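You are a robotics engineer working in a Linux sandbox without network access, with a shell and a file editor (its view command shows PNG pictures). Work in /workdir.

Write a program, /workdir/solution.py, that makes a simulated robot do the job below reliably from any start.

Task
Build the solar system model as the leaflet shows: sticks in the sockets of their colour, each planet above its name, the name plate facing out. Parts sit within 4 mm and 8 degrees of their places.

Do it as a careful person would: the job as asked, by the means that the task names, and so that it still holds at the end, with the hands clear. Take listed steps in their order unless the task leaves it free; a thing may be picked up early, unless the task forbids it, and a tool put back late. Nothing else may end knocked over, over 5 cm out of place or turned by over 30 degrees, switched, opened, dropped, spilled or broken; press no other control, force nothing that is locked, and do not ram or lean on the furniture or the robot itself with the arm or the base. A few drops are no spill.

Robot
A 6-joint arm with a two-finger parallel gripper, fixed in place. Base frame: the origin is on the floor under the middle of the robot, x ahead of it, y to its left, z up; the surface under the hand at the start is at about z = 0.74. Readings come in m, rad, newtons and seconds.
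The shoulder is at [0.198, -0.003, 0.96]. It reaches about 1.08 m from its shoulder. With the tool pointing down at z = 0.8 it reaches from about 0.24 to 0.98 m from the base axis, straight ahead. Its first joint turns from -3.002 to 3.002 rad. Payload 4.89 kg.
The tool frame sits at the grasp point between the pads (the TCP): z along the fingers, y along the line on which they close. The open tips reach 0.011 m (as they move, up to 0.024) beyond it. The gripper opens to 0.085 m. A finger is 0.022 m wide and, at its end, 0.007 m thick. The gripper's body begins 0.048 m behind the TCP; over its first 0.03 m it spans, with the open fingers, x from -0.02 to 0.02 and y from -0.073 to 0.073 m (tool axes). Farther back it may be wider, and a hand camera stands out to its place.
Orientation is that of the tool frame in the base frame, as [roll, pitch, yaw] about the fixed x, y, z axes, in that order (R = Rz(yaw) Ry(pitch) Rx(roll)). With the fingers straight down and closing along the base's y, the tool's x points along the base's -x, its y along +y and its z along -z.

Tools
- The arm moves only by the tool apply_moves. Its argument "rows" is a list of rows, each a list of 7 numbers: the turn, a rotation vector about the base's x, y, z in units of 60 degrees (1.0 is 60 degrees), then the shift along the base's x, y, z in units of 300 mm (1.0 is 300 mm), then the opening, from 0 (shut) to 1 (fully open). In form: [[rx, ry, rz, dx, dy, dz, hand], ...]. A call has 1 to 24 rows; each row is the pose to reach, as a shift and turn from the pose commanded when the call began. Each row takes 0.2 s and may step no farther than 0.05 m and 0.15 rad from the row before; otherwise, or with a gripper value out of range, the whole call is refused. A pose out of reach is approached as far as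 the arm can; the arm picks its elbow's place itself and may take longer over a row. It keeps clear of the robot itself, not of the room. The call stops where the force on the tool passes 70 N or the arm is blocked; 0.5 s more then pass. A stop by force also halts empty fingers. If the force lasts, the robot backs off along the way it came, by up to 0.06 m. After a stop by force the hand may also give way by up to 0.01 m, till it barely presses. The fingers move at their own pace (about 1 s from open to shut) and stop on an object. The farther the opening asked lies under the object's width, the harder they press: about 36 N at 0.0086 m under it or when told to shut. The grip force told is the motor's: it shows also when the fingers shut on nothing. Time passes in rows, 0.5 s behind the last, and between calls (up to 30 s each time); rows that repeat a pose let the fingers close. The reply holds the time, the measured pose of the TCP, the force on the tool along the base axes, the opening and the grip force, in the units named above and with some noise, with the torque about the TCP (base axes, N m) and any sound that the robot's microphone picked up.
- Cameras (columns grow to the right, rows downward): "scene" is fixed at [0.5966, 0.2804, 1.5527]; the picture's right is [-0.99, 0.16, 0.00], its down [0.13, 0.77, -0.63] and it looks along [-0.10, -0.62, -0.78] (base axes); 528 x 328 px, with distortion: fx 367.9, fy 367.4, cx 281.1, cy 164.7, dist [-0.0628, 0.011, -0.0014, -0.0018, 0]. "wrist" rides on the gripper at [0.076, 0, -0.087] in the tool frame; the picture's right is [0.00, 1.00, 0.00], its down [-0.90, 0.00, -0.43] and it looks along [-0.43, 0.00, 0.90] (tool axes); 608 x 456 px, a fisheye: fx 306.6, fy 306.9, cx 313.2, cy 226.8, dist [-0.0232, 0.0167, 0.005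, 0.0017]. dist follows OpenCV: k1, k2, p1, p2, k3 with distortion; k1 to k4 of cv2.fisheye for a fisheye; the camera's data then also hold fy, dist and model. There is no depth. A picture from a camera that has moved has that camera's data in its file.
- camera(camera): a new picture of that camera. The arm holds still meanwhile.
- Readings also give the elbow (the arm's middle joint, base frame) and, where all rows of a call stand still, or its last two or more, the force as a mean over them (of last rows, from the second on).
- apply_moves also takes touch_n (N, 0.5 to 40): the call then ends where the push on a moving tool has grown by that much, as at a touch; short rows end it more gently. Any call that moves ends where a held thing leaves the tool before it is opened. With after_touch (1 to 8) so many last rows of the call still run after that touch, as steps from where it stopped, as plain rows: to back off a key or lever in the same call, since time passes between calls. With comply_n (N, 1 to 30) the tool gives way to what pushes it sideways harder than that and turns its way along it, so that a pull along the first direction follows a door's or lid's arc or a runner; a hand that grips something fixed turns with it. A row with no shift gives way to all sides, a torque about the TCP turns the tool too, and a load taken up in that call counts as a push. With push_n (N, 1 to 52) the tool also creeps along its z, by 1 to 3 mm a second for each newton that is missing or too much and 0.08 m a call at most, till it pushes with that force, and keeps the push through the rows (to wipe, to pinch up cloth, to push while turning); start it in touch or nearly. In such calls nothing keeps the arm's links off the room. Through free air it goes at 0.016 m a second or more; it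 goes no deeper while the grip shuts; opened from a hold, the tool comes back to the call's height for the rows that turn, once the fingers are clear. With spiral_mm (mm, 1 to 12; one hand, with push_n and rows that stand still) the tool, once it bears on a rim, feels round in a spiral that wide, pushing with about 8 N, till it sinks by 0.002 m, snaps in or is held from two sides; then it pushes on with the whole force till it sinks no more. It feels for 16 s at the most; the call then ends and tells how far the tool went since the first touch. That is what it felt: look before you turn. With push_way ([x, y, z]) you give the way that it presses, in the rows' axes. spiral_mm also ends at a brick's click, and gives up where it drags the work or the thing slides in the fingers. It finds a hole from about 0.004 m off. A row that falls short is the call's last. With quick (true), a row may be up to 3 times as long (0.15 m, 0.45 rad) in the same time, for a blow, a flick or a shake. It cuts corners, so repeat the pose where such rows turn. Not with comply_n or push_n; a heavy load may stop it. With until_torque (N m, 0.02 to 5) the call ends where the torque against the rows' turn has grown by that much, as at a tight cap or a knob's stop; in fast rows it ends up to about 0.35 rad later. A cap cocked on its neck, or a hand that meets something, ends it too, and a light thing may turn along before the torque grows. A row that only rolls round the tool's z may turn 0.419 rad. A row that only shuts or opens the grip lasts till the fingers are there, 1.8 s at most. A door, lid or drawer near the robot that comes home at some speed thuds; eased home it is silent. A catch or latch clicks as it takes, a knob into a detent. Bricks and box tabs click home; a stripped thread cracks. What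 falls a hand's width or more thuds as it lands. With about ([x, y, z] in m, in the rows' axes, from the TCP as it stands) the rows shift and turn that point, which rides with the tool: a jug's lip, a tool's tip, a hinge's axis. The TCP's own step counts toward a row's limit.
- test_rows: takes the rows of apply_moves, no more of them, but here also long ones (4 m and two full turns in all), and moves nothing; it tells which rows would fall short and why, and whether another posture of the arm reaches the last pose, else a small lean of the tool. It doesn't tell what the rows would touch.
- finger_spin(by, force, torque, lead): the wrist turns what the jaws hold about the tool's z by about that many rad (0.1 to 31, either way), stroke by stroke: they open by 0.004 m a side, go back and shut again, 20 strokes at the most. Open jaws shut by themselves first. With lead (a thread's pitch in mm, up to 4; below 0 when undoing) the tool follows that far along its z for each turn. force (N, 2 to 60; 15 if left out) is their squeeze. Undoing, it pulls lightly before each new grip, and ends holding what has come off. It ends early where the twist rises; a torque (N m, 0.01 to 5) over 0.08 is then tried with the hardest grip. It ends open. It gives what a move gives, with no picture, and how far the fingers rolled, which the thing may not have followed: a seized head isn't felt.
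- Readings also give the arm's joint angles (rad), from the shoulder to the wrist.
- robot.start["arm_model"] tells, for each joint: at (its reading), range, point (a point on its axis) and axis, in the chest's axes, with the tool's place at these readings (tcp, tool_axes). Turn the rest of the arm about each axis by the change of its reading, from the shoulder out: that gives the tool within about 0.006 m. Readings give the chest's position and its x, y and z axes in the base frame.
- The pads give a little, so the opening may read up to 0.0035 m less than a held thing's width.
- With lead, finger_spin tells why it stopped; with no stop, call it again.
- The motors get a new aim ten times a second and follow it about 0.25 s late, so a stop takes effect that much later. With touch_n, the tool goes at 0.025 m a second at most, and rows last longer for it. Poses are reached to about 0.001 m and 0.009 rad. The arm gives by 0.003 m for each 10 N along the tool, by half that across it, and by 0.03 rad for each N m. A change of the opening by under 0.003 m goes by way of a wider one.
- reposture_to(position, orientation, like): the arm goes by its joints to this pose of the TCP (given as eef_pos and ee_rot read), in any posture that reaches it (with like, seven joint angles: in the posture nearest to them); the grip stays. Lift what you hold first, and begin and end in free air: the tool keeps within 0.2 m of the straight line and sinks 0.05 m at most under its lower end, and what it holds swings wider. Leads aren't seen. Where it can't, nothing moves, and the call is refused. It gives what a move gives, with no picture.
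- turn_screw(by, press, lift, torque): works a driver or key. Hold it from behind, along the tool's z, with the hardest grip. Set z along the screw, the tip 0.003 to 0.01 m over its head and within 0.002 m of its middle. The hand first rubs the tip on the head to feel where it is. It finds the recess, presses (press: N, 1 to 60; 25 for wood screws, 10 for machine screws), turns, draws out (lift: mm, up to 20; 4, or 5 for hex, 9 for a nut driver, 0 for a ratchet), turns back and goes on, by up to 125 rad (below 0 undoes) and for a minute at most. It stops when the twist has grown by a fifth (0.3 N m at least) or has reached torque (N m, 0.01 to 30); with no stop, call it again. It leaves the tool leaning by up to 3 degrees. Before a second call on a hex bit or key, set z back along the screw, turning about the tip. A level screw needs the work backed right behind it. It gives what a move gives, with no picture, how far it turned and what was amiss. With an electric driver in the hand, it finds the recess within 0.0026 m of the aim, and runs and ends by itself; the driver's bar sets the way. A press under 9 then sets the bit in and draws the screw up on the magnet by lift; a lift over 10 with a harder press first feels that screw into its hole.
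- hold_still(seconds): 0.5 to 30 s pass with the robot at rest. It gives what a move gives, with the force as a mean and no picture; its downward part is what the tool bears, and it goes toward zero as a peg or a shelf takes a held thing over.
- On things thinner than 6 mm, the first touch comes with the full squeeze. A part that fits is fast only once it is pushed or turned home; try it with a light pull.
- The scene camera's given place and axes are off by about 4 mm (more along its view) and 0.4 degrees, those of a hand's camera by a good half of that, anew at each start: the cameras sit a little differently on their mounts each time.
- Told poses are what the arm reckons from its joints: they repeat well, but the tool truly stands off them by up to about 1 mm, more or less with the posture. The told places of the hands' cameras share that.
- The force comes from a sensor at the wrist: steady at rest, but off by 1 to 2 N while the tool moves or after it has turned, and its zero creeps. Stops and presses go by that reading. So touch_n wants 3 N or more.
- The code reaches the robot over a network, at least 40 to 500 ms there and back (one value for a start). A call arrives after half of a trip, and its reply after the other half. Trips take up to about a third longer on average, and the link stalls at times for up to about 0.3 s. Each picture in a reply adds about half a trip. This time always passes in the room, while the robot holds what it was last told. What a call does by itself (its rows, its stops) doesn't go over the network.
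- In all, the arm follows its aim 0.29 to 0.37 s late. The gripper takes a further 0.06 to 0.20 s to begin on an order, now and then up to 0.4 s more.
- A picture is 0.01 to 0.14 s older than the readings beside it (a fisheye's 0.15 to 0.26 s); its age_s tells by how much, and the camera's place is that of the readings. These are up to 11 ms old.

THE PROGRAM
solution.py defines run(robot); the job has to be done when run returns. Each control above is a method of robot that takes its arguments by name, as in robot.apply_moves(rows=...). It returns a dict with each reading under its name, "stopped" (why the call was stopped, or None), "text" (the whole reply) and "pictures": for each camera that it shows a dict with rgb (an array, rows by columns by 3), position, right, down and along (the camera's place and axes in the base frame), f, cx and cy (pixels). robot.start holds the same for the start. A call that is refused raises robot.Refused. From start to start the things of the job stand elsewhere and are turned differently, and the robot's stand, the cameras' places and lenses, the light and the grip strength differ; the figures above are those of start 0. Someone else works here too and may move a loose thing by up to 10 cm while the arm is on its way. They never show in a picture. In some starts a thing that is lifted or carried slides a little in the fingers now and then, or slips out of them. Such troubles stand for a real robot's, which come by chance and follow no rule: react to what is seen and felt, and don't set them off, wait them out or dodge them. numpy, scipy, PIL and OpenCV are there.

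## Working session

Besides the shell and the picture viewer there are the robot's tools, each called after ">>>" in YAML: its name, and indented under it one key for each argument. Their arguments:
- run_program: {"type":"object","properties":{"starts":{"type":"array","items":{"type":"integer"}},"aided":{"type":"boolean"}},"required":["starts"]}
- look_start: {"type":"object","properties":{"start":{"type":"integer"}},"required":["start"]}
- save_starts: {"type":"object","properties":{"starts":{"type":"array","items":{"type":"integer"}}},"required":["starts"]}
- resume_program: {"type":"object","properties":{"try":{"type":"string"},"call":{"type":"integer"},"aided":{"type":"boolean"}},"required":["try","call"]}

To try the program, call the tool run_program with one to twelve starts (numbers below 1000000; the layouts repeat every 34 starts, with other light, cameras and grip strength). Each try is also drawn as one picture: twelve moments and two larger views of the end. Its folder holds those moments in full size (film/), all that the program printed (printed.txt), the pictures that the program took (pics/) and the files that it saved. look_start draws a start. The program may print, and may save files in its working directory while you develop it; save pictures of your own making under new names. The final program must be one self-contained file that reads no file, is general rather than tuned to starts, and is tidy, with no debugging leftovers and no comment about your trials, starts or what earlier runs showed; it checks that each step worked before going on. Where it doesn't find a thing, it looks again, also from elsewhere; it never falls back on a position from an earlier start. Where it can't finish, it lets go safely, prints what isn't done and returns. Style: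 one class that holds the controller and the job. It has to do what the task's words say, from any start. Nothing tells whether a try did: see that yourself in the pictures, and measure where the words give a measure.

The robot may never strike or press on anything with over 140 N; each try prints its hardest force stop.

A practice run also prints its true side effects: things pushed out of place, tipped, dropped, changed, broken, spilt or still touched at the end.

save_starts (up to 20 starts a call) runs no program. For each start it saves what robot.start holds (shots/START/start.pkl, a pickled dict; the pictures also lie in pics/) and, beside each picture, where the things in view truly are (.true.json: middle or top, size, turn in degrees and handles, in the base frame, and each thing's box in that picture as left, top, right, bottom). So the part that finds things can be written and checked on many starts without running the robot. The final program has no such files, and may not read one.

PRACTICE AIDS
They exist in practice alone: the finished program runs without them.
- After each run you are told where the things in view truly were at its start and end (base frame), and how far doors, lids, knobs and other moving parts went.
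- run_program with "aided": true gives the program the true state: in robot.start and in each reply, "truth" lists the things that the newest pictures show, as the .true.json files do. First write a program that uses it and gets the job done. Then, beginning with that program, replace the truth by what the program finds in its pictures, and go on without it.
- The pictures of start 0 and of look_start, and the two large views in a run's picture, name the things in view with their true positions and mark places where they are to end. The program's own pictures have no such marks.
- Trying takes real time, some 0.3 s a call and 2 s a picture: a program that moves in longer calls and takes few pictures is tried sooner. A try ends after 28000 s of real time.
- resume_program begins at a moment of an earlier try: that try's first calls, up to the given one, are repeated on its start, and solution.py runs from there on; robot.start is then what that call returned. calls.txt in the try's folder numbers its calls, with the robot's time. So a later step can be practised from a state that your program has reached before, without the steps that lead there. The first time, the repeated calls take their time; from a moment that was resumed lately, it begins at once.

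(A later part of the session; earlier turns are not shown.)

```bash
        logs = np.log(cv2.GaussianBlur(rgb, (0, 0), 1.0) + 6)
        view = Bag(lens=picture, on_hand=on_hand, tool=(self.position, self.axes), maps={},
                   sharp=cv2.GaussianBlur(rgb, (0, 0), 0.6), chroma=logs[..., [0, 2]] - logs[..., [1]], light=logs.mean(2),
                   free=np.zeros(rgb.shape[:2], np.float32))
        view.free[3:-3, 3:-3] = 1
        if on_hand:
            self.mask_hand(view, self.reading["finger_gap"])
        return view

    def mask_hand(self, view, gap):
        """Marks the fingers, the palm and the dark corners as telling nothing."""
        y, z = gap / 2, self.finger_reach(gap)
        pad = [(0.011, y, z), (0.011, y + 0.008, z), (0.011, y + 0.015, z - 0.013), (0.011, y + 0.015, z - 0.04), (0.011, y, z - 0.04)]
        links = [(0.0195, y + 0.001, z - 0.04), (0.0195, y + 0.032, z - 0.042), (0.0195, 0.075, -0.06),
                 (0.0195, 0.075, -0.09), (0.0195, 0.007, -0.08)]
        palm = [(0.03, 0.0, -0.075), (0.03, 0.04, -0.075), (0.03, 0.04, -0.1), (0.03, 0.0, -0.1)]
        for shape in (pad, links, palm):
            for side in (1, -1):
                spots = np.vstack([np.array(shape) * [face, side, 1] for face in (1, -1)])
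                pixels = self.project(view, view.tool[0] + spots @ view.tool[1].T)
                cv2.fillConvexPoly(view.free, cv2.convexHull(pixels.round().astype(np.int32)), 0)
        rows, columns = np.indices(view.free.shape)
        view.free[np.hypot(columns - view.lens["cx"], rows - view.lens["cy"]) > 1.03 * view.lens["f"]] = 0

    def camera_pose(self, view, mount=None):
        """The camera's place and axes, with the hand camera's mounting error taken out."""
        lens = view.lens
        eye, frame = np.array(lens["position"], float), np.array([lens["right"], lens["down"], lens["along"]], float).T
        if not view.on_hand:
            return eye, frame
        mount, tool = self.mount if mount is None else mount, view.tool[1]
        return eye + tool @ mount[:3], self.turn(tool @ mount[3:]) @ frame

    def project(self, view, points, mount=None):
        eye, frame = self.camera_pose(view, mount)
        x, y, z = np.moveaxis((points - eye) @ frame, -1, 0)
        lens, k = view.lens, view.lens["dist"]
        if lens["model"] == "fisheye":
            radius = np.hypot(x, y) + 1e-12
            angle = np.arctan2(radius, z)
            square = angle * angle
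            scale = angle * (1 + square * (k[0] + square * (k[1] + square * (k[2] + square * k[3])))) / radius
            u, v = x * scale, y * scale
        else:
            x, y = x / np.maximum(z, 1e-3), y / np.maximum(z, 1e-3)
            square = np.minimum(x * x + y * y, 2.0)
            scale = 1 + square * (k[0] + square * (k[1] + square * k[4]))
            u = x * scale + 2 * k[2] * x * y + k[3] * (square + 2 * x * x)
            v = y * scale + 2 * k[3] * x * y + k[2] * (square + 2 * y * y)
        return np.stack([lens["f"] * u + lens["cx"], lens["fy"] * v + lens["cy"]], -1)

    @staticmethod
    def sample(image, pixels, method=cv2.INTER_LINEAR):
        """The image's values at pixels of shape (n, 2) or (n, m, 2); 0 outside it."""
        grid = np.clip(pixels, -10, 5000).astype(np.float32)
        values = cv2.remap(image, grid if grid.ndim == 3 else grid[None], None, method)
        return values if grid.ndim == 3 else values[0]

    def likeness(self, view, colour):
        """How much each pixel looks like the colour, from 0 to 1."""
        if colour not in view.maps:
            chroma = view.chroma - self.tint

            def bell(name, along, across):
                wanted = np.array(COLOURS[name], np.float32)
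                size = np.linalg.norm(wanted)
                u, v = wanted / size if size else (1.0, 0.0)
                off = chroma - wanted
                return np.exp(-0.5 * (((off[..., 0] * u + off[..., 1] * v) / (0.028 + along * size)) ** 2
                                      + ((off[..., 1] * u - off[..., 0] * v) / (0.028 + across * size)) ** 2))

            like = bell(colour, 0.25, 0.13)
            for background in ("table", "wood", "navy"):
                if background != colour:
                    like *= 1 - bell(background, 0.06, 0.02)
            view.maps[colour] = like.astype(np.float32)
        return view.maps[colour]

    def evidence(self, views, colour, points):
        """The likeness at points of shape (n, m, 3), over the views that show them; near views count most."""
        total, weights = 0.0, 1e-3
        for view in views:
            pixels = self.project(view, points)
            weight = self.sample(view.free, pixels) / ((points - self.camera_pose(view)[0]) ** 2).sum(-1)
            total, weights = total + weight * self.sample(self.likeness(view, colour), pixels), weights + weight
        return (total / weights).astype(np.float32)

    @staticmethod
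    def plane(centre, count, step, z):
        offsets = np.arange(-count, count + 1) * step
        x, y = np.meshgrid(centre[0] + offsets, centre[1] + offsets, indexing="ij")
        return np.stack([x, y, np.full_like(x, z)], -1)

    def search(self, views, marks, centre, span, yaws, step):
        """Slides a pattern over the table. Marks are (colour, weight, points at one height).

        Gives the best pose and its score."""
        count = int(span / step)
        border = int(max(np.hypot(*spots[:, :2].T).max() for _, _, spots in marks) / step) + 2
        layers = {}
        for colour, _, spots in marks:
            if (colour, spots[0, 2]) not in layers:
                fine = self.evidence(views, colour, self.plane(centre, 2 * (count + border), step / 2, spots[0, 2]))
                layers[colour, spots[0, 2]] = cv2.GaussianBlur(fine, (0, 0), 1.0)[::2, ::2].copy()
        best, size = (None, -np.inf), 2 * count + 1
        for yaw in yaws:
            score = np.zeros((size, size), np.float32)
            for colour, weight, spots in marks:
                layer = layers[colour, spots[0, 2]]
                cells = np.round(spots @ self.spin(yaw)[:2].T / step).astype(int) + border
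                score += sum(layer[i:i + size, j:j + size] for i, j in cells) * (weight / len(cells))
            if score.max() > best[1]:
                i, j = np.unravel_index(score.argmax(), score.shape)
                best = np.array([centre[0] + (i - count) * step, centre[1] + (j - count) * step, yaw, 0.0]), score.max()
        return best

    def find_edges(self, view, outline, colour, reach, mount):
        """For each point of an outline, the best edge within so many pixels along its normal."""
        pixels = self.project(view, outline[:, :3], mount)
        tangent = self.unit(self.project(view, outline[:, :3] + 1e-4 * outline[:, 3:6], mount) - pixels)
        normal = np.column_stack([-tangent[:, 1], tangent[:, 0]])
        steps = np.arange(-np.ceil(reach) - 1, np.ceil(reach) + 1.1, 0.5)
        strip = pixels[:, None] + steps[:, None] * normal[:, None]
        profile = self.sample(view.sharp, strip, cv2.INTER_CUBIC)
        slope = np.linalg.norm(profile[:, 2:] - profile[:, :-2], axis=-1)
        steps, strip = steps[1:-1], strip[:, 1:-1]
        merit = np.sqrt(slope) * np.exp(-0.3 * (steps / reach) ** 2)
        if colour:
            like, shift = self.likeness(view, colour), 2.2 * normal[:, None]
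            merit *= 0.15 + np.clip(self.sample(like, strip - shift) - self.sample(like, strip + shift), 0, 1)
        peak = (slope[:, 1:-1] >= slope[:, :-2]) & (slope[:, 1:-1] >= slope[:, 2:]) & (slope[:, 1:-1] > 2.5)
        rows, best = np.arange(len(pixels)), 1 + np.argmax(merit[:, 1:-1] * peak, 1)
        before, at, after = (slope[rows, best + k] for k in (-1, 0, 1))
        offset = steps[best] + 0.25 * np.clip((before - after) / np.minimum(before - 2 * at + after, -1e-6), -1, 1)
        shown = outline[:, 6] * (np.minimum(*(self.sample(view.free, pixels + k * normal) for k in (-2.5, 2.5))) > 0.9)
        return np.column_stack([pixels + offset[:, None] * normal, normal, shown, shown * peak.any(1)])

    def fit(self, views, shape, guess, spread, reach, with_mount=False):
        """Fits shape(values, eye) -> [(outline, colour)] to the edges in the views.

        The guess may be off by about reach. With with_mount, the last six values are the camera's mounting
        error. Gives the values and the share of the visible outline that lies on edges."""
        guess, spread = np.array(guess, float), np.array(spread, float)
        values = guess.copy()

        def outlines(x):
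            mount = x[-6:] if with_mount else None
            return [(view, shape(x, self.camera_pose(view, mount)[0]), mount) for view in views]

        def misses(x):
            pixels = np.vstack([self.project(view, np.vstack([outline[:, :3] for outline, _ in pieces]), mount)
                                for view, pieces, mount in outlines(x)])
            return ((pixels - edges[:, :2]) * edges[:, 2:4]).sum(1)

        for share in (1, 0.7, 0.45, 0.25, 0.1, 0):
            edges, scales = [], []
            for view, pieces, mount in outlines(values):
                distance = np.linalg.norm(pieces[0][0][:, :3].mean(0) - self.camera_pose(view)[0])
                pixels = 2 + share * min(reach * view.lens["f"] / distance, 30)
                for outline, colour in pieces:
                    edges.append(self.find_edges(view, outline, colour, pixels, mount))
                    scales.append(np.full(len(outline), 0.2 * pixels))
            edges, scales = np.vstack(edges), np.concatenate(scales)
            miss = misses(values)
            slopes = np.column_stack([(misses(values + nudge) - miss) * 100 for nudge in np.diag(spread) / 100])
            change = np.zeros(len(values))
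            for _ in range(8):
                weights = edges[:, 5] / (1 + ((miss + slopes @ change) / scales) ** 2)
                change = -np.linalg.solve(slopes.T @ (slopes * weights[:, None]) + np.eye(len(values)),
                                          slopes.T @ (weights * miss) + (values - guess) / spread)
            values = values + change * spread
        hits = edges[:, 5] * (np.abs(miss + slopes @ change) < 0.8)
        return values, hits.sum() / max(edges[:, 4].sum(), 20)

EOF
cat > 50_survey.py <<'EOF'
    # ------------------------------------------------------------------ the things on the table

    def thing_marks(self, name):
        """The pattern of colours by which a thing is found."""
        def rim(size, z, count=8):
            return self.polygon(self.corners(*size, z), count)[:, :3]

        def circle(centre, radius, count):
            return self.arc(np.array(centre, float), UP, radius, count)[:, :3]

        if name == "base":
            marks = [("navy", 1, circle([0, 0, DISC_Z], 0.123, 24)), ("navy", -1, circle([0, 0, DISC_Z], 0.152, 24))]
            return marks + [(colour, 0.25, np.array([self.socket_spot(n, RIM_Z - 0.004) for n in SOCKETS if SOCKETS[n][2] == colour]))
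                            for colour in ("red", "yellow", "green", "blue")]
        if name == "leaflet":
            sheet = [("paper", 0.25, self.leaflet_spots(np.linspace(-0.2, 0.2, 9), up)) for up in (0.008, 0.285)]
            sheet += [("paper", 0.25, self.leaflet_spots([-0.11, 0.02, 0.06, 0.18], 0.045))]
            discs = [("navy", 0.4, self.leaflet_spots([-0.06, -0.03, 0.10, 0.125], 0.035)),
                     ("navy", 0.4, self.leaflet_spots([-0.18, -0.15, -0.09, 0.0, 0.08, 0.16], 0.205))]
            return sheet + discs + [("table", 0.3, np.column_stack([np.linspace(-0.2, 0.2, 9), np.full((9, 2), (-0.015, TABLE_Z))]))]
        size = np.array(SIZES[name])
        if name == "table":
            return [("table", 1, rim(size - 0.04, TABLE_Z, 14)), ("table", -1, rim(size + 0.04, TABLE_Z, 14))]
        if name == "bin":
            return [("paper", 0.6, rim(size - 0.02, BIN_Z)), ("table", -0.4, rim(size - 0.02, BIN_Z)),
                    ("paper", -0.3, rim(size + 0.05, BIN_Z)), ("cloth", 0.6, rim(size / 3, 0.81, 3))]
        marks = [("wood", 1, rim(size - 0.02, BOARD_Z)), ("wood", -1, rim(size + 0.02, BOARD_Z))]
        if name == "tray":
            return marks + [("cream", 0.25, circle([0, PEDESTAL_Y, 0.76], 0.025, 10))]
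        return marks + [(colour, 0.15, np.array([[x, y, 0.785] for c, x, y in CUPS if c == colour]))
                        for colour in ("red", "yellow", "green", "blue")]

    def thing_outline(self, name, pose, eye):
        if name == "base":
            pieces = [(self.arc(self.place_in(pose, [0, 0, DISC_Z]), UP, DISC_RADIUS, 100), "navy")]
            filled = [part.seat for part in self.parts if part.done]
            rims = []
            for socket in SOCKETS:
                top, extra = self.place_in(pose, self.socket_spot(socket, RIM_Z)), 0.002 * (socket == "Sun")
                if socket in filled:
                    rims.append(self.rod_outline(top - 0.02 * UP, top, 0.009 + 1.5 * extra, eye, 5, (False, False)))
                else:
                    rims += [self.arc(top, UP, 0.0051 + extra, 12), self.arc(top, UP, 0.009 + 1.5 * extra, 10, top - eye, 1.4)]
            return pieces + [(np.vstack(rims), None)]
        if name == "leaflet":
            corners = self.leaflet_spots(np.array([-1, 1, 1, -1]) * LEAFLET_WIDTH / 2, np.array([0, 0, 1, 1]) * LEAFLET_HEIGHT)
            return [(self.polygon(self.place_in(pose, corners), 25), "paper")]
        z, colour = dict(table=(TABLE_Z, "table"), bin=(BIN_Z, "paper")).get(name, (BOARD_Z, "wood"))
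        return [(self.polygon(self.place_in(pose, self.corners(*SIZES[name], z)), 25), colour)]

    def fit_thing(self, name, views, pose, reach):
        return self.fit(views, lambda x, eye: self.thing_outline(name, x, eye), pose, [0.01, 0.01, 0.05, 0.0003], reach)

    def find_thing(self, name, views, centre, span, yaws=np.radians(np.arange(0, 360, 4))):
        """Searches for a thing around a place, first coarsely, and notes its pose. Tells whether it was found."""
        marks = self.thing_marks(name)
        pose, _ = self.search(views, marks, centre, span, yaws, 0.02 if name == "table" else 0.01)
        pose, score = self.search(views, marks, pose, 0.024, pose[2] + np.radians(np.arange(-8, 8.1, 1)), 0.004)
        pose, share = self.fit_thing(name, views, pose, 0.008)
        self.note("find", name, pose, score, share)
        if score < 0.35:
            return False
        self.things[name] = pose
        return True

    def view_from_above(self, spot, height=OVERVIEW_Z):
        """A picture looking down on a spot, from as near over it as the arm reaches."""
        away = self.unit(np.append(spot[:2] - self.arm.hub[:2], 0))
        heading = np.arctan2(away[1], away[0])
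        distance = np.linalg.norm(spot[:2] - self.arm.hub[:2])
        for radius in np.clip(distance + 0.03, (0.36, 0.45, 0.45), (0.8, 0.72, 0.6)):
            position = np.append(self.arm.hub[:2] + radius * away[:2], height)
            if self.travel(position, self.downward(heading, -0.2)):
                break
        return self.look()

    def overview(self):
        """Pictures of the whole table top."""
        spots = [(-0.33, -0.15, 0), (-0.02, -0.22, 0), (0.2, 0.02, 0), (0.45, -0.02, 0), (0.33, -0.27, 0)]
        spots = self.place_in(self.things["table"], spots)
        if np.linalg.norm(spots[-1, :2] - self.position[:2]) < np.linalg.norm(spots[0, :2] - self.position[:2]):
            spots = spots[::-1]
        self.set_opening(FULL_GAP)
        return [self.view_from_above(spot) for spot in spots]

    def balance_colours(self, views):
        """Takes the colour of the table around the base as the reference for all others."""
        spots = self.arc(self.place_in(self.things["base"], [0, 0, TABLE_Z]), UP, DISC_RADIUS + 0.03, 300)[:, :3]
        seen = [self.project(view, spots) for view in views]
        tints = np.vstack([self.sample(view.chroma, pixels)[self.sample(view.free, pixels) > 0.9]
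                           for view, pixels in zip(views, seen)])
        tint = np.array(TABLE_TINT)
        for reach in (0.15, 0.1, 0.06, 0.04):
            near = np.linalg.norm(tints - tint, axis=1) < reach
            tint = np.median(tints[near], 0) if near.sum() > 10 else tint
        self.tint = tint.astype(np.float32)
        for view in views:
            view.maps.clear()

    def calibrate(self):
        """Looks at the base with the hand turned several ways, which tells how the camera sits on the hand."""
        centre = self.place_in(self.things["base"], [0, 0, 0.88])
        away = np.arctan2(*(centre - self.arm.hub)[1::-1]) - 0.25
        views = []
        for turn, pitch, rise in ((2.6, 0, 0), (1.3, 0, 0.04), (0, 0, 0), (0, -0.4, 0.08), (-1.3, 0, 0), (-2.6, 0, 0.04)):
            axes = self.downward(away + turn, pitch)
            if self.travel(centre + rise * UP - 0.01 * axes[:, 0], axes):
                views.append(self.look())
        if len(views) < 3:
            return False
        self.balance_colours(views)
        spread = [0.005, 0.005, 0.02, 0.0004] + [0.003] * 3 + [0.005] * 3
        values, share = self.fit(views, lambda x, eye: self.thing_outline("base", x, eye),
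                                 np.append(self.things["base"], self.mount), spread, 0.005, with_mount=True)
        self.note("calibrate", values, share, self.tint)
        if share < 0.6:
            return False
        self.things["base"], self.mount = values[:4], values[4:]
        return True

    def survey(self):
        """Finds the table, the base and the other large things. Gives pictures of the whole table, or None."""
        pictures = self.robot.start["pictures"]
        views = [self.make_view(pictures[name], name == "wrist") for name in pictures]
        self.opening = FULL_GAP
        self.slide(np.append(self.position[:2], max(self.position[2], OVERVIEW_Z)), step=0.04)
        for bearing in (None, -0.6, 0.4, -1.5, 1.3):
            if bearing is not None:
                views.append(self.view_from_above(self.arm.hub + 0.55 * self.spin(bearing)[:, 0]))
            if self.find_thing("base", views, np.array([0.45, 0.0]), 0.75):
                break
        else:
            return None
        base = self.things["base"]
        views = [view for view in views if view.on_hand] + [self.view_from_above(base)]
        if not self.find_thing("base", views[-1:], base, 0.15):
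            return None
        self.balance_colours(views)
        if not self.find_thing("table", views, base, 0.45, np.radians(np.arange(0, 180, 3))):
            return None
        if self.local("table", self.arm.hub)[1] > 0:
            self.things["table"][2] += np.pi
        views = self.overview()
        table = self.things["table"] = self.fit_thing("table", views, self.things["table"], 0.02)[0]
        if not all([self.find_thing(name, views, table, 0.6) for name in ("base", "rack", "tray", "leaflet", "bin")]):
            return None
        return views if self.calibrate() else None

EOF
cat > 90_job.py <<'EOF'
    def note(self, *what):
        pass
EOF
cd /workdir; cat > mk.sh <<'EOF'
#!/bin/bash
cd /workdir; cat src/[0-9]*.py > core.py; python3 -c "import core"
EOF
chmod +x mk.sh; ./mk.sh
cat > dev.py <<'EOF'
import sys,os,time,pickle; sys.path.insert(0,'/workdir')
import numpy as np
from core import *
np.set_printoptions(precision=4,suppress=True,linewidth=200)
def fmt(w):
    if isinstance(w,(float,np.floating)): return f'{w:.4f}'
    return str(w)
class DevB(ModelBuilder):
    def __init__(s,robot):
        s.nv=0; s.t0=time.time(); os.makedirs('views',exist_ok=True); s.logf=open('log.txt','w'); super().__init__(robot)
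    def note(s,*w): print(f"[{s.reading['clock']:.0f}s v{s.nv-1}]",*map(fmt,w),file=s.logf,flush=True)
    def make_view(s,picture,on_hand):
        v=super().make_view(picture,on_hand); v.id=s.nv
        rd={k:x for k,x in s.reading.items() if k not in('pictures',)}
        pickle.dump(dict(picture=picture,on_hand=on_hand,reading=rd,mount=s.mount,tint=s.tint,things=s.things,parts=s.parts,held=s.held),open(f'views/{s.nv}.pkl','wb')); s.nv+=1
        return v
    def follow(s,poses,rest=0,**o):
        ok=super().follow(poses,rest,**o)
        known=('clock','eef_pos','ee_rot','wrist_force','moment','finger_gap','gripper_force','joint angles','elbow','joints allow','chest','mean force')
        ex=[l[:150] for l in s.reading['text'].split('\n') if not l.startswith(known) and 'as much as was asked' not in l]
        if ex: s.note('   reply',ex)
        return ok
    def reachable(s,poses):
        ok=super().reachable(poses)
        if not ok: s.note('   unreachable',poses[-1][0])
        return ok
class Off(ModelBuilder):
    """offline replay"""
    def __init__(s,run,k=None):
        s.run=run; st=pickle.load(open('/workdir/shots/0/start.pkl','rb')); super().__init__(Bag(start=st)); s.quiet=False
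        if k is not None: s.state(k)
    def note(s,*w):
        if not s.quiet: print(*map(fmt,w))
    def raw(s,k): return pickle.load(open(f'/workdir/runs/{s.run}/views/{k}.pkl','rb'))
    def state(s,k):
        d=s.raw(k); s.mount,s.tint,s.things,s.parts,s.held,s.reading=d['mount'],d['tint'],d['things'],d['parts'],d['held'],d['reading']
    def view(s,k):
        d=s.raw(k); old=s.reading; s.reading=d['reading']; v=s.make_view(d['picture'],d['on_hand']); v.id=k; s.reading=old; return v
    def count(s): return len(os.listdir(f'/workdir/runs/{s.run}/views'))
    def draw(s,v,pts=(),scale=1,crop=None,mask=False):
        im=v.lens['rgb'][...,::-1].copy()
        if mask: im[v.free<0.5]=im[v.free<0.5]//2+np.array([90,0,0],'uint8')
        im=cv2.resize(im,None,fx=scale,fy=scale,interpolation=cv2.INTER_CUBIC)
        for P in pts:
            if P.shape[1]>6: P=P[P[:,6]>0]
            for u in s.project(v,P[:,:3]): cv2.circle(im,tuple(np.clip(np.round((u+.5)*scale-.5),-99,9999).astype(int)),1 if scale>1.4 else 0,(255,0,255),-1)
        if crop is not None:
            c,w=crop; u=(s.project(v,np.array(c))+.5)*scale; im=cv2.getRectSubPix(im,(w,w),tuple(map(float,u)))
        return im
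EOF
cat > solution.py <<'EOF'
import sys; sys.path.insert(0,'/workdir')
from dev import *
def run(robot):
    b=DevB(robot); v=b.survey(); b.note('end',v is not None,time.time()-b.t0); b.look()
EOF
python3 -c "
from dev import *
b=Off('x')
for s in (0,5,19):
    b.reading=pickle.load(open(f'shots/{s}/start.pkl','rb')); print(b.posture(b.position,b.axes).joints,b.reading['joint angles'])
print(b.arm)
"; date
```

```text
[-1.5917  0.0991  1.7828  1.8834  1.5708 -1.5911] [-1.592, 0.099, 0.0, 1.782, 1.883, 1.571, -1.59]
[-0.8278 -0.2536  2.0848  1.8303  1.5741 -0.8294] [-0.829, -0.253, 0.0, 2.086, 1.831, 1.574, -0.829]
[0.6013 0.0303 1.8887 1.9192 1.5705 0.6018] [0.6, 0.031, 0.0, 1.888, 1.918, 1.571, 0.602]
namespace(hub=array([0.0601, 0.    , 0.9599]), upper=np.float64(0.42499983582420614), fore=np.float64(0.39199708953564555), wrist=np.float64(0.10000209670332383), hand=np.float64(0.24210196), offset=np.float64(0.1339835281618984), limits=array([[-2.9671,  2.9671],
       [-1.6581,  1.9548],
       [ 0.0349,  2.8623],
       [-1.1519,  4.7648],
       [-2.9671,  2.9671],
       [-3.0543,  3.0543]]))
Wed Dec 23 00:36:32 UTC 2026
```

>>> run_program:
  starts: [2,14]

```text
start 2: the program ran to its end; ended at 45 s after 40 calls; force stops 0; side effects: none; picture: runs/009_start2/film.png
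truly, at the start (base frame, m): starry model base middle [0.681, -0.073, 0.759], turned -179.0 degrees; red stick middle [0.695, 0.163, 0.773], turned -91.0 degrees; grey planet middle [0.782, -0.566, 0.75], turned 49.0 degrees; yellow stick middle [0.751, 0.212, 0.783], turned -91.0 degrees; cream planet middle [0.536, -0.483, 0.753], turned -131.0 degrees; yellow stick middle [0.697, 0.263, 0.783], turned -91.0 degrees; blue planet middle [0.802, -0.258, 0.754], turned 164.0 degrees; red stick middle [0.749, 0.112, 0.773], turned -91.0 degrees; red planet middle [0.554, -0.331, 0.759], turned -94.0 degrees; green stick middle [0.751, 0.262, 0.793], turned -91.0 degrees; brown planet middle [0.752, -0.326, 0.771], turned -89.0 degrees; planet ring middle [0.587, -0.395, 0.758], turned -90.0 degrees; green stick middle [0.694, 0.113, 0.793], turned -91.0 degrees; yellow planet middle [0.615, -0.317, 0.767], turned 98.0 degrees; blue stick middle [0.696, 0.213, 0.803], turned -91.0 degrees; teal planet middle [0.717, -0.248, 0.757], turned 175.0 degrees
truly, at the end (base frame, m): starry model base middle [0.681, -0.073, 0.759], turned -179.0 degrees; red stick middle [0.695, 0.163, 0.773], turned -91.0 degrees; grey planet middle [0.782, -0.566, 0.75], turned 49.0 degrees; yellow stick middle [0.751, 0.212, 0.783], turned -91.0 degrees; cream planet middle [0.536, -0.483, 0.753], turned -131.0 degrees; yellow stick middle [0.697, 0.263, 0.783], turned -91.0 degrees; blue planet middle [0.802, -0.258, 0.754], turned 164.0 degrees; red stick middle [0.749, 0.112, 0.773], turned -91.0 degrees; red planet middle [0.554, -0.331, 0.759], turned -94.0 degrees; green stick middle [0.751, 0.262, 0.793], turned -91.0 degrees; brown planet middle [0.752, -0.326, 0.771],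 turned -89.0 degrees; planet ring middle [0.587, -0.395, 0.758], turned -90.0 degrees; green stick middle [0.694, 0.113, 0.793], turned -91.0 degrees; yellow planet middle [0.615, -0.317, 0.767], turned 98.0 degrees; blue stick middle [0.696, 0.213, 0.803], turned -91.0 degrees; teal planet middle [0.717, -0.248, 0.757], turned 175.0 degrees

start 14: the program ran to its end; ended at 54 s after 37 calls; force stops 0; side effects: none; picture: runs/009_start14/film.png
truly, at the start (base frame, m): starry model base middle [0.413, -0.249, 0.759], turned -41.0 degrees; red stick middle [0.609, -0.105, 0.773], turned -130.0 degrees; grey planet middle [0.041, -0.569, 0.75], turned 73.0 degrees; yellow stick middle [0.683, -0.103, 0.783], turned -130.0 degrees; cream planet middle [0.306, -0.445, 0.761], turned -175.0 degrees; yellow stick middle [0.673, -0.029, 0.783], turned -130.0 degrees; blue planet middle [0.211, -0.477, 0.762], turned -33.0 degrees; red stick middle [0.618, -0.179, 0.773], turned -130.0 degrees; red planet middle [0.4, -0.55, 0.751], turned 41.0 degrees; green stick middle [0.715, -0.065, 0.793], turned -130.0 degrees; brown planet middle [0.133, -0.539, 0.771], turned -100.0 degrees; planet ring middle [0.136, -0.412, 0.758], turned -135.0 degrees; green stick middle [0.576, -0.143, 0.793], turned -130.0 degrees; yellow planet middle [0.172, -0.698, 0.758], turned -76.0 degrees; blue stick middle [0.641, -0.067, 0.803], turned -130.0 degrees; teal planet middle [0.104, -0.613, 0.757], turned -19.0 degrees
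truly, at the end (base frame, m): starry model base middle [0.413, -0.249, 0.759], turned -41.0 degrees; red stick middle [0.609, -0.105, 0.773], turned -130.0 degrees; grey planet middle [0.041, -0.569, 0.75], turned 73.0 degrees; yellow stick middle [0.683, -0.103, 0.783], turned -130.0 degrees; cream planet middle [0.306, -0.445, 0.761], turned -175.0 degrees; blue planet middle [0.211, -0.477, 0.762], turned -33.0 degrees; red stick middle [0.618, -0.179, 0.773], turned -130.0 degrees; red planet middle [0.4, -0.55, 0.751], turned 41.0 degrees; green stick middle [0.715, -0.065, 0.793], turned -130.0 degrees; brown planet middle [0.133, -0.539, 0.771], turned -100.0 degrees; planet ring middle [0.136, -0.412, 0.758], turned -135.0 degrees; green stick middle [0.576, -0.143, 0.793], turned -130.0 degrees; yellow planet middle [0.172, -0.698, 0.758], turned -76.0 degrees; blue stick middle [0.641, -0.067, 0.803], turned -130.0 degrees; teal planet middle [0.104, -0.613, 0.757], turned -19.0 degrees; blue stick middle [0.65, -0.141, 0.803], turned -130.0 degrees
```

```bash
cd /workdir; for r in runs/*start2 runs/*start14; do echo $r; cat $r/log.txt; done
```

```text
runs/009_start2
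[1s v1] find base [ 0.6817 -0.083   3.1597  0.0002] 1.2453 0.7094
[4s v2] find base [ 0.684  -0.0745  3.1616 -0.0002] 1.3768 0.9262
[4s v2] find table [ 0.9034 -0.0976  1.5681 -0.0002] 0.5177 0.7791
[18s v7] find base [ 0.6834 -0.0745  3.1625 -0.0008] 1.3648 0.8267
[18s v7] find rack [ 0.7276  0.1864  4.6998 -0.0006] 0.9823 0.8125
[18s v7] find tray [ 0.7014 -0.3964  4.7109 -0.0005] 1.0730 0.7413
[18s v7] find leaflet [ 0.9149 -0.1111  4.8401  0.0001] 0.8816 0.8521
[18s v7] find bin [ 0.957  -0.5272  0.8115  0.    ] 0.5775 0.3866
[44s v13] calibrate [ 0.6813 -0.0734  3.1639 -0.0003  0.0024  0.0011  0.0006  0.0017  0.0015 -0.002 ] 0.9313 [-0.0356 -0.0958]
[44s v13] end True 53.2597
runs/009_start14
[1s v1] find base [ 0.4139 -0.2478  5.5677 -0.0001] 1.3856 0.6798
[5s v2] find base [ 0.4113 -0.2488  5.5673 -0.0004] 1.0284 0.5872
[5s v2] find table [ 0.5618 -0.4308  0.789   0.    ] 0.4487 0.7802
[27s v7] find base [ 0.4109 -0.2488  5.5654 -0.0008] 1.2596 0.6243
[27s v7] find rack [ 0.6444 -0.1061  4.0121 -0.0004] 1.0231 0.5458
[27s v7] find tray [ 0.2148 -0.4898  3.9301 -0.0005] 1.0898 0.5891
[27s v7] find leaflet [ 0.5883 -0.4218  3.8673 -0.0001] 0.9378 0.6825
[27s v7] find bin [ 0.3321 -0.8242  0.7833 -0.0004] 0.7096 0.5420
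[27s v7]    unreachable [ 0.4093 -0.2389  0.8792]
[53s v12] calibrate [ 0.4128 -0.2485  5.5646 -0.0004  0.0012 -0.0003 -0.0029 -0.0013 -0.0032  0.0009] 0.8942 [-0.0533 -0.0758]
[53s v12] end True 54.7213
```

```bash
cd /workdir && ls && cat mk.sh && wc -l src/*.py dev.py && cat src/00_head.py src/10_geom.py src/20_world.py
```

```text
__pycache__
cal0.npy
core.py
dev.py
devlib.py
geo.py
mk.sh
pics
runs
shots
solution.py
src
start0
t1.py
t2.py
t3.py
t4.py
v
vw.py
#!/bin/bash
cd /workdir; cat src/[0-9]*.py > core.py; python3 -c "import core"
   73 src/00_head.py
   92 src/10_geom.py
  127 src/20_world.py
  155 src/30_motion.py
  181 src/40_vision.py
  148 src/50_survey.py
    2 src/90_job.py
   49 dev.py
  827 total
"""Builds the solar system model in the order of its leaflet.

The hand camera finds the things on the table by colour and measures them by fitting their known
outlines to its pictures. Grips and routes are chosen against a simple model of the table top.
Every part is measured again in the hand, lowered until it is felt to sit, and looked at afterwards.
Lengths are in metres and angles in radians, unless a line says otherwise.
"""
from types import SimpleNamespace as Bag

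import cv2
import numpy as np
from scipy.spatial.transform import Rotation

UP = np.array([0.0, 0.0, 1.0])
TABLE_Z, BOARD_Z, DISC_Z, RIM_Z, SOCKET_FLOOR_Z, SLOT_Z = 0.740, 0.748, 0.756, 0.778, 0.758, 0.768
OVERVIEW_Z = 1.07
FULL_GAP = 0.085
CAMERA = np.array([0.076, 0.0, -0.087])
CAMERA_DIP = 0.445

# Colours as (log red/green, log blue/green), measured from the colour of the table top.
TABLE_TINT = (-0.04, -0.10)
COLOURS = dict(
    table=(0.0, 0.0), wood=(0.24, -0.26), navy=(-0.01, 0.39), paper=(0.06, 0.01), cloth=(-0.45, 0.33),
    red=(0.98, -0.06), yellow=(0.22, -1.35), green=(-0.52, -0.55), blue=(-0.34, 0.68), white=(0.07, 0.01),
    grey=(0.075, 0.02), cream=(0.13, -0.18), ocean=(-0.55, 0.45), rust=(0.98, -0.20), brown=(0.42, -0.40),
    gold=(0.21, -0.80), teal=(-0.65, 0.04), purple=(0.26, 0.82), orange=(0.56, -1.0))

# The base, in its own frame: name -> (orbit radius, bearing in degrees, colour of socket and stick).
SOCKETS = dict(
    Mercury=(0.054, 247.5, "red"), Mars=(0.080, 292.5, "red"), Venus=(0.062, 22.5, "yellow"),
    Earth=(0.070, 157.5, "yellow"), Jupiter=(0.090, 67.5, "green"), Saturn=(0.099, 202.5, "green"),
    Uranus=(0.108, 337.5, "blue"), Neptune=(0.117, 112.5, "blue"), Sun=(0.0, 0.0, "white"))
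DISC_RADIUS, SLOT_Y = 0.135, -0.116

# The parts. Sticks: colour -> (radius, length). Balls: name -> (colour, radius, depth of the hole).
STICKS = dict(red=(0.004, 0.05), yellow=(0.004, 0.07), green=(0.004, 0.09), blue=(0.004, 0.11), white=(0.006, 0.13))
BALLS = dict(
    Mercury=("grey", 0.011, 0.012), Mars=("rust", 0.0125, 0.012), Venus=("cream", 0.014, 0.012),
    Earth=("ocean", 0.015, 0.012), Jupiter=("brown", 0.024, 0.012), Saturn=("gold", 0.019, 0.012),
    Uranus=("teal", 0.0175, 0.012), Neptune=("purple", 0.0165, 0.012), Sun=("orange", 0.028, 0.012))
COLLAR_RADIUS = 0.0225
RING_OUTER, RING_INNER, RING_THICKNESS = 0.0297, 0.0197, 0.005
PLATE = np.array([0.070, 0.004, 0.028])

# The other things on the table, each in its own frame.
SIZES = dict(table=(1.2, 0.8), rack=(0.20, 0.22), tray=(0.24, 0.30), bin=(0.215, 0.272))
CUPS = [("green", -0.075, 0.025), ("yellow", -0.025, 0.025), ("blue", 0.025, 0.025), ("red", 0.075, 0.025),
        ("yellow", -0.075, -0.03), ("blue", -0.025, -0.03), ("red", 0.025, -0.03), ("green", 0.075, -0.03),
        ("white", 0.0, 0.08)]
PEGS = [(x, y) for x in (-0.082, 0.0, 0.082) for y in (-0.057, 0.0264, 0.1145)]
CUP_Z, HOLDER_Y, HOLDER_Z, PEDESTAL_Y, BIN_Z = 0.766, -0.085, 0.760, -0.113, 0.83
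LEAFLET_WIDTH, LEAFLET_HEIGHT, LEAFLET_LEAN = 0.42, 0.30, 0.524


def run(robot):
    ModelBuilder(robot).build()


class ModelBuilder:
    """The controller and the job."""

    def __init__(self, robot):
        self.robot = robot
        self.reading = robot.start
        self.opening = min(robot.start["finger_gap"], FULL_GAP)
        self.arm = self.arm_lengths(robot.start)
        self.mount = np.zeros(6)
        self.tint = np.array(TABLE_TINT, np.float32)
        self.things = {}
        self.parts = []
        self.held = None

    # ------------------------------------------------------------------ geometry

    @staticmethod
    def unit(v):
        v = np.asarray(v, float)
        return v / (np.linalg.norm(v, axis=-1, keepdims=True) + 1e-12)

    @staticmethod
    def wrap(angle):
        return (angle + np.pi) % (2 * np.pi) - np.pi

    @staticmethod
    def spin(angle):
        c, s = np.cos(angle), np.sin(angle)
        return np.array([[c, -s, 0], [s, c, 0], [0, 0, 1.0]])

    @staticmethod
    def turn(vector):
        return cv2.Rodrigues(np.asarray(vector, float))[0]

    @staticmethod
    def turn_vector(matrix):
        return Rotation.from_matrix(matrix).as_rotvec()

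    def swing(self, a, b):
        """The least rotation that takes direction a to direction b."""
        axis = np.cross(a, b)
        if np.linalg.norm(axis) < 1e-9:
            axis = np.cross(a, [0.6, 0.8, 0.0]) * 1e-3 * (np.dot(a, b) < 0)
        return self.turn(self.unit(axis) * np.arccos(np.clip(np.dot(a, b), -1, 1)))

    def downward(self, heading, pitch=0.0):
        """Tool axes with the camera facing the heading and the fingers raised that way by pitch."""
        c, s = np.cos(pitch), np.sin(pitch)
        return self.spin(heading) @ np.array([[-c, 0, s], [0, 1, 0], [-s, 0, -c]])

    def place_in(self, pose, points):
        """Points given in the frame of a thing at pose (x, y, yaw, rise), in the base frame."""
        return np.asarray(points, float) @ self.spin(pose[2]).T + [pose[0], pose[1], pose[3]]

    def local(self, name, points):
        pose = self.things[name]
        return (np.asarray(points, float) - [pose[0], pose[1], pose[3]]) @ self.spin(pose[2])

    @staticmethod
    def socket_spot(name, z):
        radius, bearing, _ = SOCKETS[name]
        return np.array([radius * np.cos(np.radians(bearing)), radius * np.sin(np.radians(bearing)), z])

    @staticmethod
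    def corners(width, depth, z, y=0.0):
        return np.array([[a * width / 2, y + b * depth / 2, z] for a, b in ((-1, -1), (1, -1), (1, 1), (-1, 1))])

    @staticmethod
    def leaflet_spots(across, up):
        across, up = np.broadcast_arrays(across, up)
        spots = [across, up * np.sin(LEAFLET_LEAN), TABLE_Z + 0.004 + up * np.cos(LEAFLET_LEAN)]
        return np.stack(spots, -1).reshape(-1, 3)

    # Outlines are rows of (point, tangent, weight) and run counter-clockwise as the camera sees them.

    def arc(self, centre, axis, radius, count, toward=None, half=np.pi):
        u = np.asarray((0.31, 0.9, 0.3) if toward is None else toward, float)
        u = self.unit(u - axis * (u @ axis))
        v = np.array([axis[1] * u[2] - axis[2] * u[1], axis[2] * u[0] - axis[0] * u[2], axis[0] * u[1] - axis[1] * u[0]])
        a = half * ((2 * np.arange(count)[:, None] + 1) / count - 1)
        return np.hstack([centre + radius * (np.cos(a) * u + np.sin(a) * v), np.cos(a) * v - np.sin(a) * u,
                          np.ones((count, 1))])

    def line(self, a, b, count):
        t = np.linspace(0.08, 0.92, count)[:, None]
        return np.hstack([a + t * (b - a), np.tile(np.append(self.unit(b - a), 1.0), (count, 1))])

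    def polygon(self, corners, count):
        return np.vstack([self.line(a, b, count) for a, b in zip(corners, np.roll(corners, -1, 0))])

    def ball_outline(self, centre, radius, eye, count=48):
        ratio = radius / np.linalg.norm(eye - centre)
        axis = self.unit(eye - centre)
        return self.arc(centre + axis * radius * ratio, axis, radius * np.sqrt(1 - ratio ** 2), count)

    def rod_outline(self, foot, top, radius, eye, count=12, ends=(True, True)):
        axis = self.unit(top - foot)
        front = self.unit(eye - foot - axis * ((eye - foot) @ axis))
        side = np.cross(axis, front) * radius
        pieces = [self.line(foot + side, top + side, count), self.line(top - side, foot - side, count)]
        for end, out, wanted in ((foot, -axis, ends[0]), (top, axis, ends[1])):
            if wanted:
                sign = 1.0 if (eye - end) @ out > 0 else -1.0
                pieces.append(self.arc(end, sign * out, radius, 8, -sign * front, 1.1))
        return np.vstack(pieces)

    # ------------------------------------------------------------------ what is in the way

    @staticmethod
    def finger_reach(gap):
        """How far the finger tips reach beyond the TCP at this gap."""
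        return np.sqrt(0.0575 ** 2 - (gap / 2 - 0.0057) ** 2) - 0.033

    def hand_boxes(self, gap):
        """The hand as rounded boxes in the tool frame: rows of (low corner, high corner, rounding)."""
        y, z = gap / 2, self.finger_reach(gap)
        finger = np.array([
            [-0.011, y, z - 0.012, 0.011, y + 0.0075, z, 0],
            [-0.011, y, z - 0.038, 0.011, y + 0.015, z - 0.012, 0],
            [-0.0195, y, z - 0.058, 0.0195, y + 0.033, z - 0.038, 0],
            [-0.0195, 0, z - 0.075, 0.0195, min(y + 0.05, 0.075), z - 0.058, 0]])
        other = finger[:, [0, 4, 2, 3, 1, 5, 6]] * [1, -1, 1, 1, -1, 1, 1]
        body = [[-0.02, -0.074, -0.097, 0.02, 0.074, z - 0.075, 0],
                [-0.055, -0.022, -0.11, 0.04, 0.022, -0.072, 0],
                [0.04, -0.01, -0.118, 0.08, 0.01, -0.092, 0],
                [0.074, -0.008, -0.105, 0.093, 0.008, -0.086, 0.009],
                [0, 0, -0.26, 0, 0, -0.11, 0.043]]
        return np.vstack([finger, other, body])

    @staticmethod
    def chain(a, b, radius, spacing=None):
        a, b = np.asarray(a, float), np.asarray(b, float)
        count = int(np.linalg.norm(b - a) / (spacing or radius)) + 2
        return np.column_stack([np.linspace(a, b, count), np.full(count, radius)])

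    def loop(self, corners, radius, spacing=None):
        return np.vstack([self.chain(a, b, radius, spacing) for a, b in zip(corners, np.roll(corners, -1, 0))])

    def hoop(self, centre, axis, radius, thickness, count):
        return np.column_stack([self.arc(np.asarray(centre, float), axis, radius, count)[:, :3], np.full(count, thickness)])

    def thing_spheres(self, name):
        """A thing on the table as spheres (x, y, z, radius) in its own frame."""
        if name == "base":
            spheres = [self.hoop([0, 0, DISC_Z - 0.008], UP, DISC_RADIUS - 0.007, 0.008, 130),
                       self.loop(self.corners(0.074, 0.009, SLOT_Z - 0.004, SLOT_Y), 0.004)]
            for socket in SOCKETS:
                radius = 0.009 if socket == "Sun" else 0.006
                spheres += [self.hoop(self.socket_spot(socket, RIM_Z - d), UP, radius, 0.0033, 10) for d in (0.003, 0.009, 0.016)]
        elif name == "rack":
            spheres = [self.loop(self.corners(0.192, 0.212, BOARD_Z - 0.004), 0.004),
                       self.loop(self.corners(0.076, 0.009, HOLDER_Z - 0.004, HOLDER_Y), 0.004)]
            for colour, x, y in CUPS:
                spheres += [self.hoop([x, y, CUP_Z - d], UP, STICKS[colour][0] + 0.002, 0.0033, 10) for d in (0.003, 0.01)]
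        elif name == "tray":
            spheres = [self.loop(self.corners(0.232, 0.292, BOARD_Z - 0.004), 0.004),
                       self.hoop([0, PEDESTAL_Y, BOARD_Z + 0.004], UP, 0.019, 0.004, 30),
                       self.hoop([0, PEDESTAL_Y, BOARD_Z + 0.009], UP, 0.013, 0.005, 16)]
            spheres += [self.chain([x, y, BOARD_Z], [x, y, BOARD_Z + 0.0145], 0.0028) for x, y in PEGS]
        elif name == "bin":
            width, depth = SIZES["bin"]
            spheres = [self.loop(self.corners(width - 0.008, depth - 0.008, z), 0.007, 0.009)
                       for z in np.arange(BIN_Z - 0.004, TABLE_Z, -0.014)]
            spheres += [self.chain([x, -0.09, BIN_Z - 0.01], [x, 0.09, BIN_Z - 0.01], 0.035) for x in (-0.06, 0, 0.06)]
        elif name == "leaflet":
            across = np.linspace(-0.5, 0.5, 36) * (LEAFLET_WIDTH - 0.006)
            sheet = self.leaflet_spots(across, np.linspace(0, LEAFLET_HEIGHT, 26)[:, None]) + [0, 0.005, -0.003]
            spheres = [np.column_stack([sheet, np.full(len(sheet), 0.009)])]
        else:
            spheres = [np.empty((0, 4))]
        return np.vstack(spheres)

    def part_spheres(self, part):
        centre, (along, _, axis) = part.centre, part.axes.T
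        if part.kind == "stick":
            half = axis * (part.length / 2 - part.radius / 2)
            return self.chain(centre - half, centre + half, part.radius * 1.08)
        if part.kind == "ring":
            return self.hoop(centre, axis, RING_OUTER - 0.003, 0.0035, 48)
        if part.kind == "plate":
            rim = self.corners(PLATE[0] - 0.004, PLATE[2] - 0.004, 0)[:, :2] @ [along, axis]
            return self.loop(centre + rim, 0.003)
        return np.array([[*centre, COLLAR_RADIUS if part.name == "Saturn" else part.radius]])

    def obstacles(self, *left_out):
        """All that is known to stand on the table, as spheres."""
        spheres = [np.empty((0, 4))]
        for name, pose in self.things.items():
            own = self.thing_spheres(name)
            spheres.append(np.column_stack([self.place_in(pose, own[:, :3]), own[:, 3]]))
        for part in self.parts:
            in_hand = self.held is not None and part is self.held.part
            if part.centre is not None and not in_hand and not any(part is other for other in left_out):
                spheres.append(self.part_spheres(part))
        return np.vstack(spheres)

    def inside(self, name, points):
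        """How far within a thing's footprint the points lie."""
        spots = self.local(name, points)[..., :2]
        if name == "base":
            return DISC_RADIUS - np.linalg.norm(spots, axis=-1)
        if name == "leaflet":
            return ([LEAFLET_WIDTH / 2, 0.095] - np.abs(spots - [0, 0.095])).min(-1)
        return (np.array(SIZES[name]) / 2 - np.abs(spots)).min(-1)

    def ground(self, points):
        """The height of the surface under the points."""
        height = np.full(np.shape(points)[:-1], TABLE_Z)
        for name, z in (("leaflet", TABLE_Z + 0.003), ("rack", BOARD_Z), ("tray", BOARD_Z), ("base", DISC_Z)):
            if name in self.things:
                height = np.where(self.inside(name, points) > 0, z, height)
        return height

    @staticmethod
    def clearance(position, axes, boxes, spheres, limit=0.04):
        """The least distance between the boxes, carried at this pose, and the spheres."""
        spots = (spheres[:, :3] - position) @ axes
        pad = boxes[:, 6:] + limit
        near = ((spots + spheres[:, 3:] > (boxes[:, :3] - pad).min(0))
                & (spots - spheres[:, 3:] < (boxes[:, 3:6] + pad).max(0))).all(1)
        if not near.any():
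            return limit
        spots = spots[near, None]
        out = np.maximum(boxes[:, :3] - spots, spots - boxes[:, 3:6])
        distance = np.linalg.norm(np.maximum(out, 0), axis=2) + np.minimum(out.max(2), 0)
        return min(limit, (distance - boxes[:, 6] - spheres[near, 3:]).min())

    def headroom(self, position, axes, boxes):
        """The least height of the boxes, carried at this pose, over the surfaces under them."""
        picks = np.array([[a, b, c] for a in (0, 3) for b in (1, 4) for c in (2, 5)])
        spots = position + boxes[:, picks] @ axes.T
        return (spots[..., 2] - boxes[:, 6:] - self.ground(spots)).min()
```

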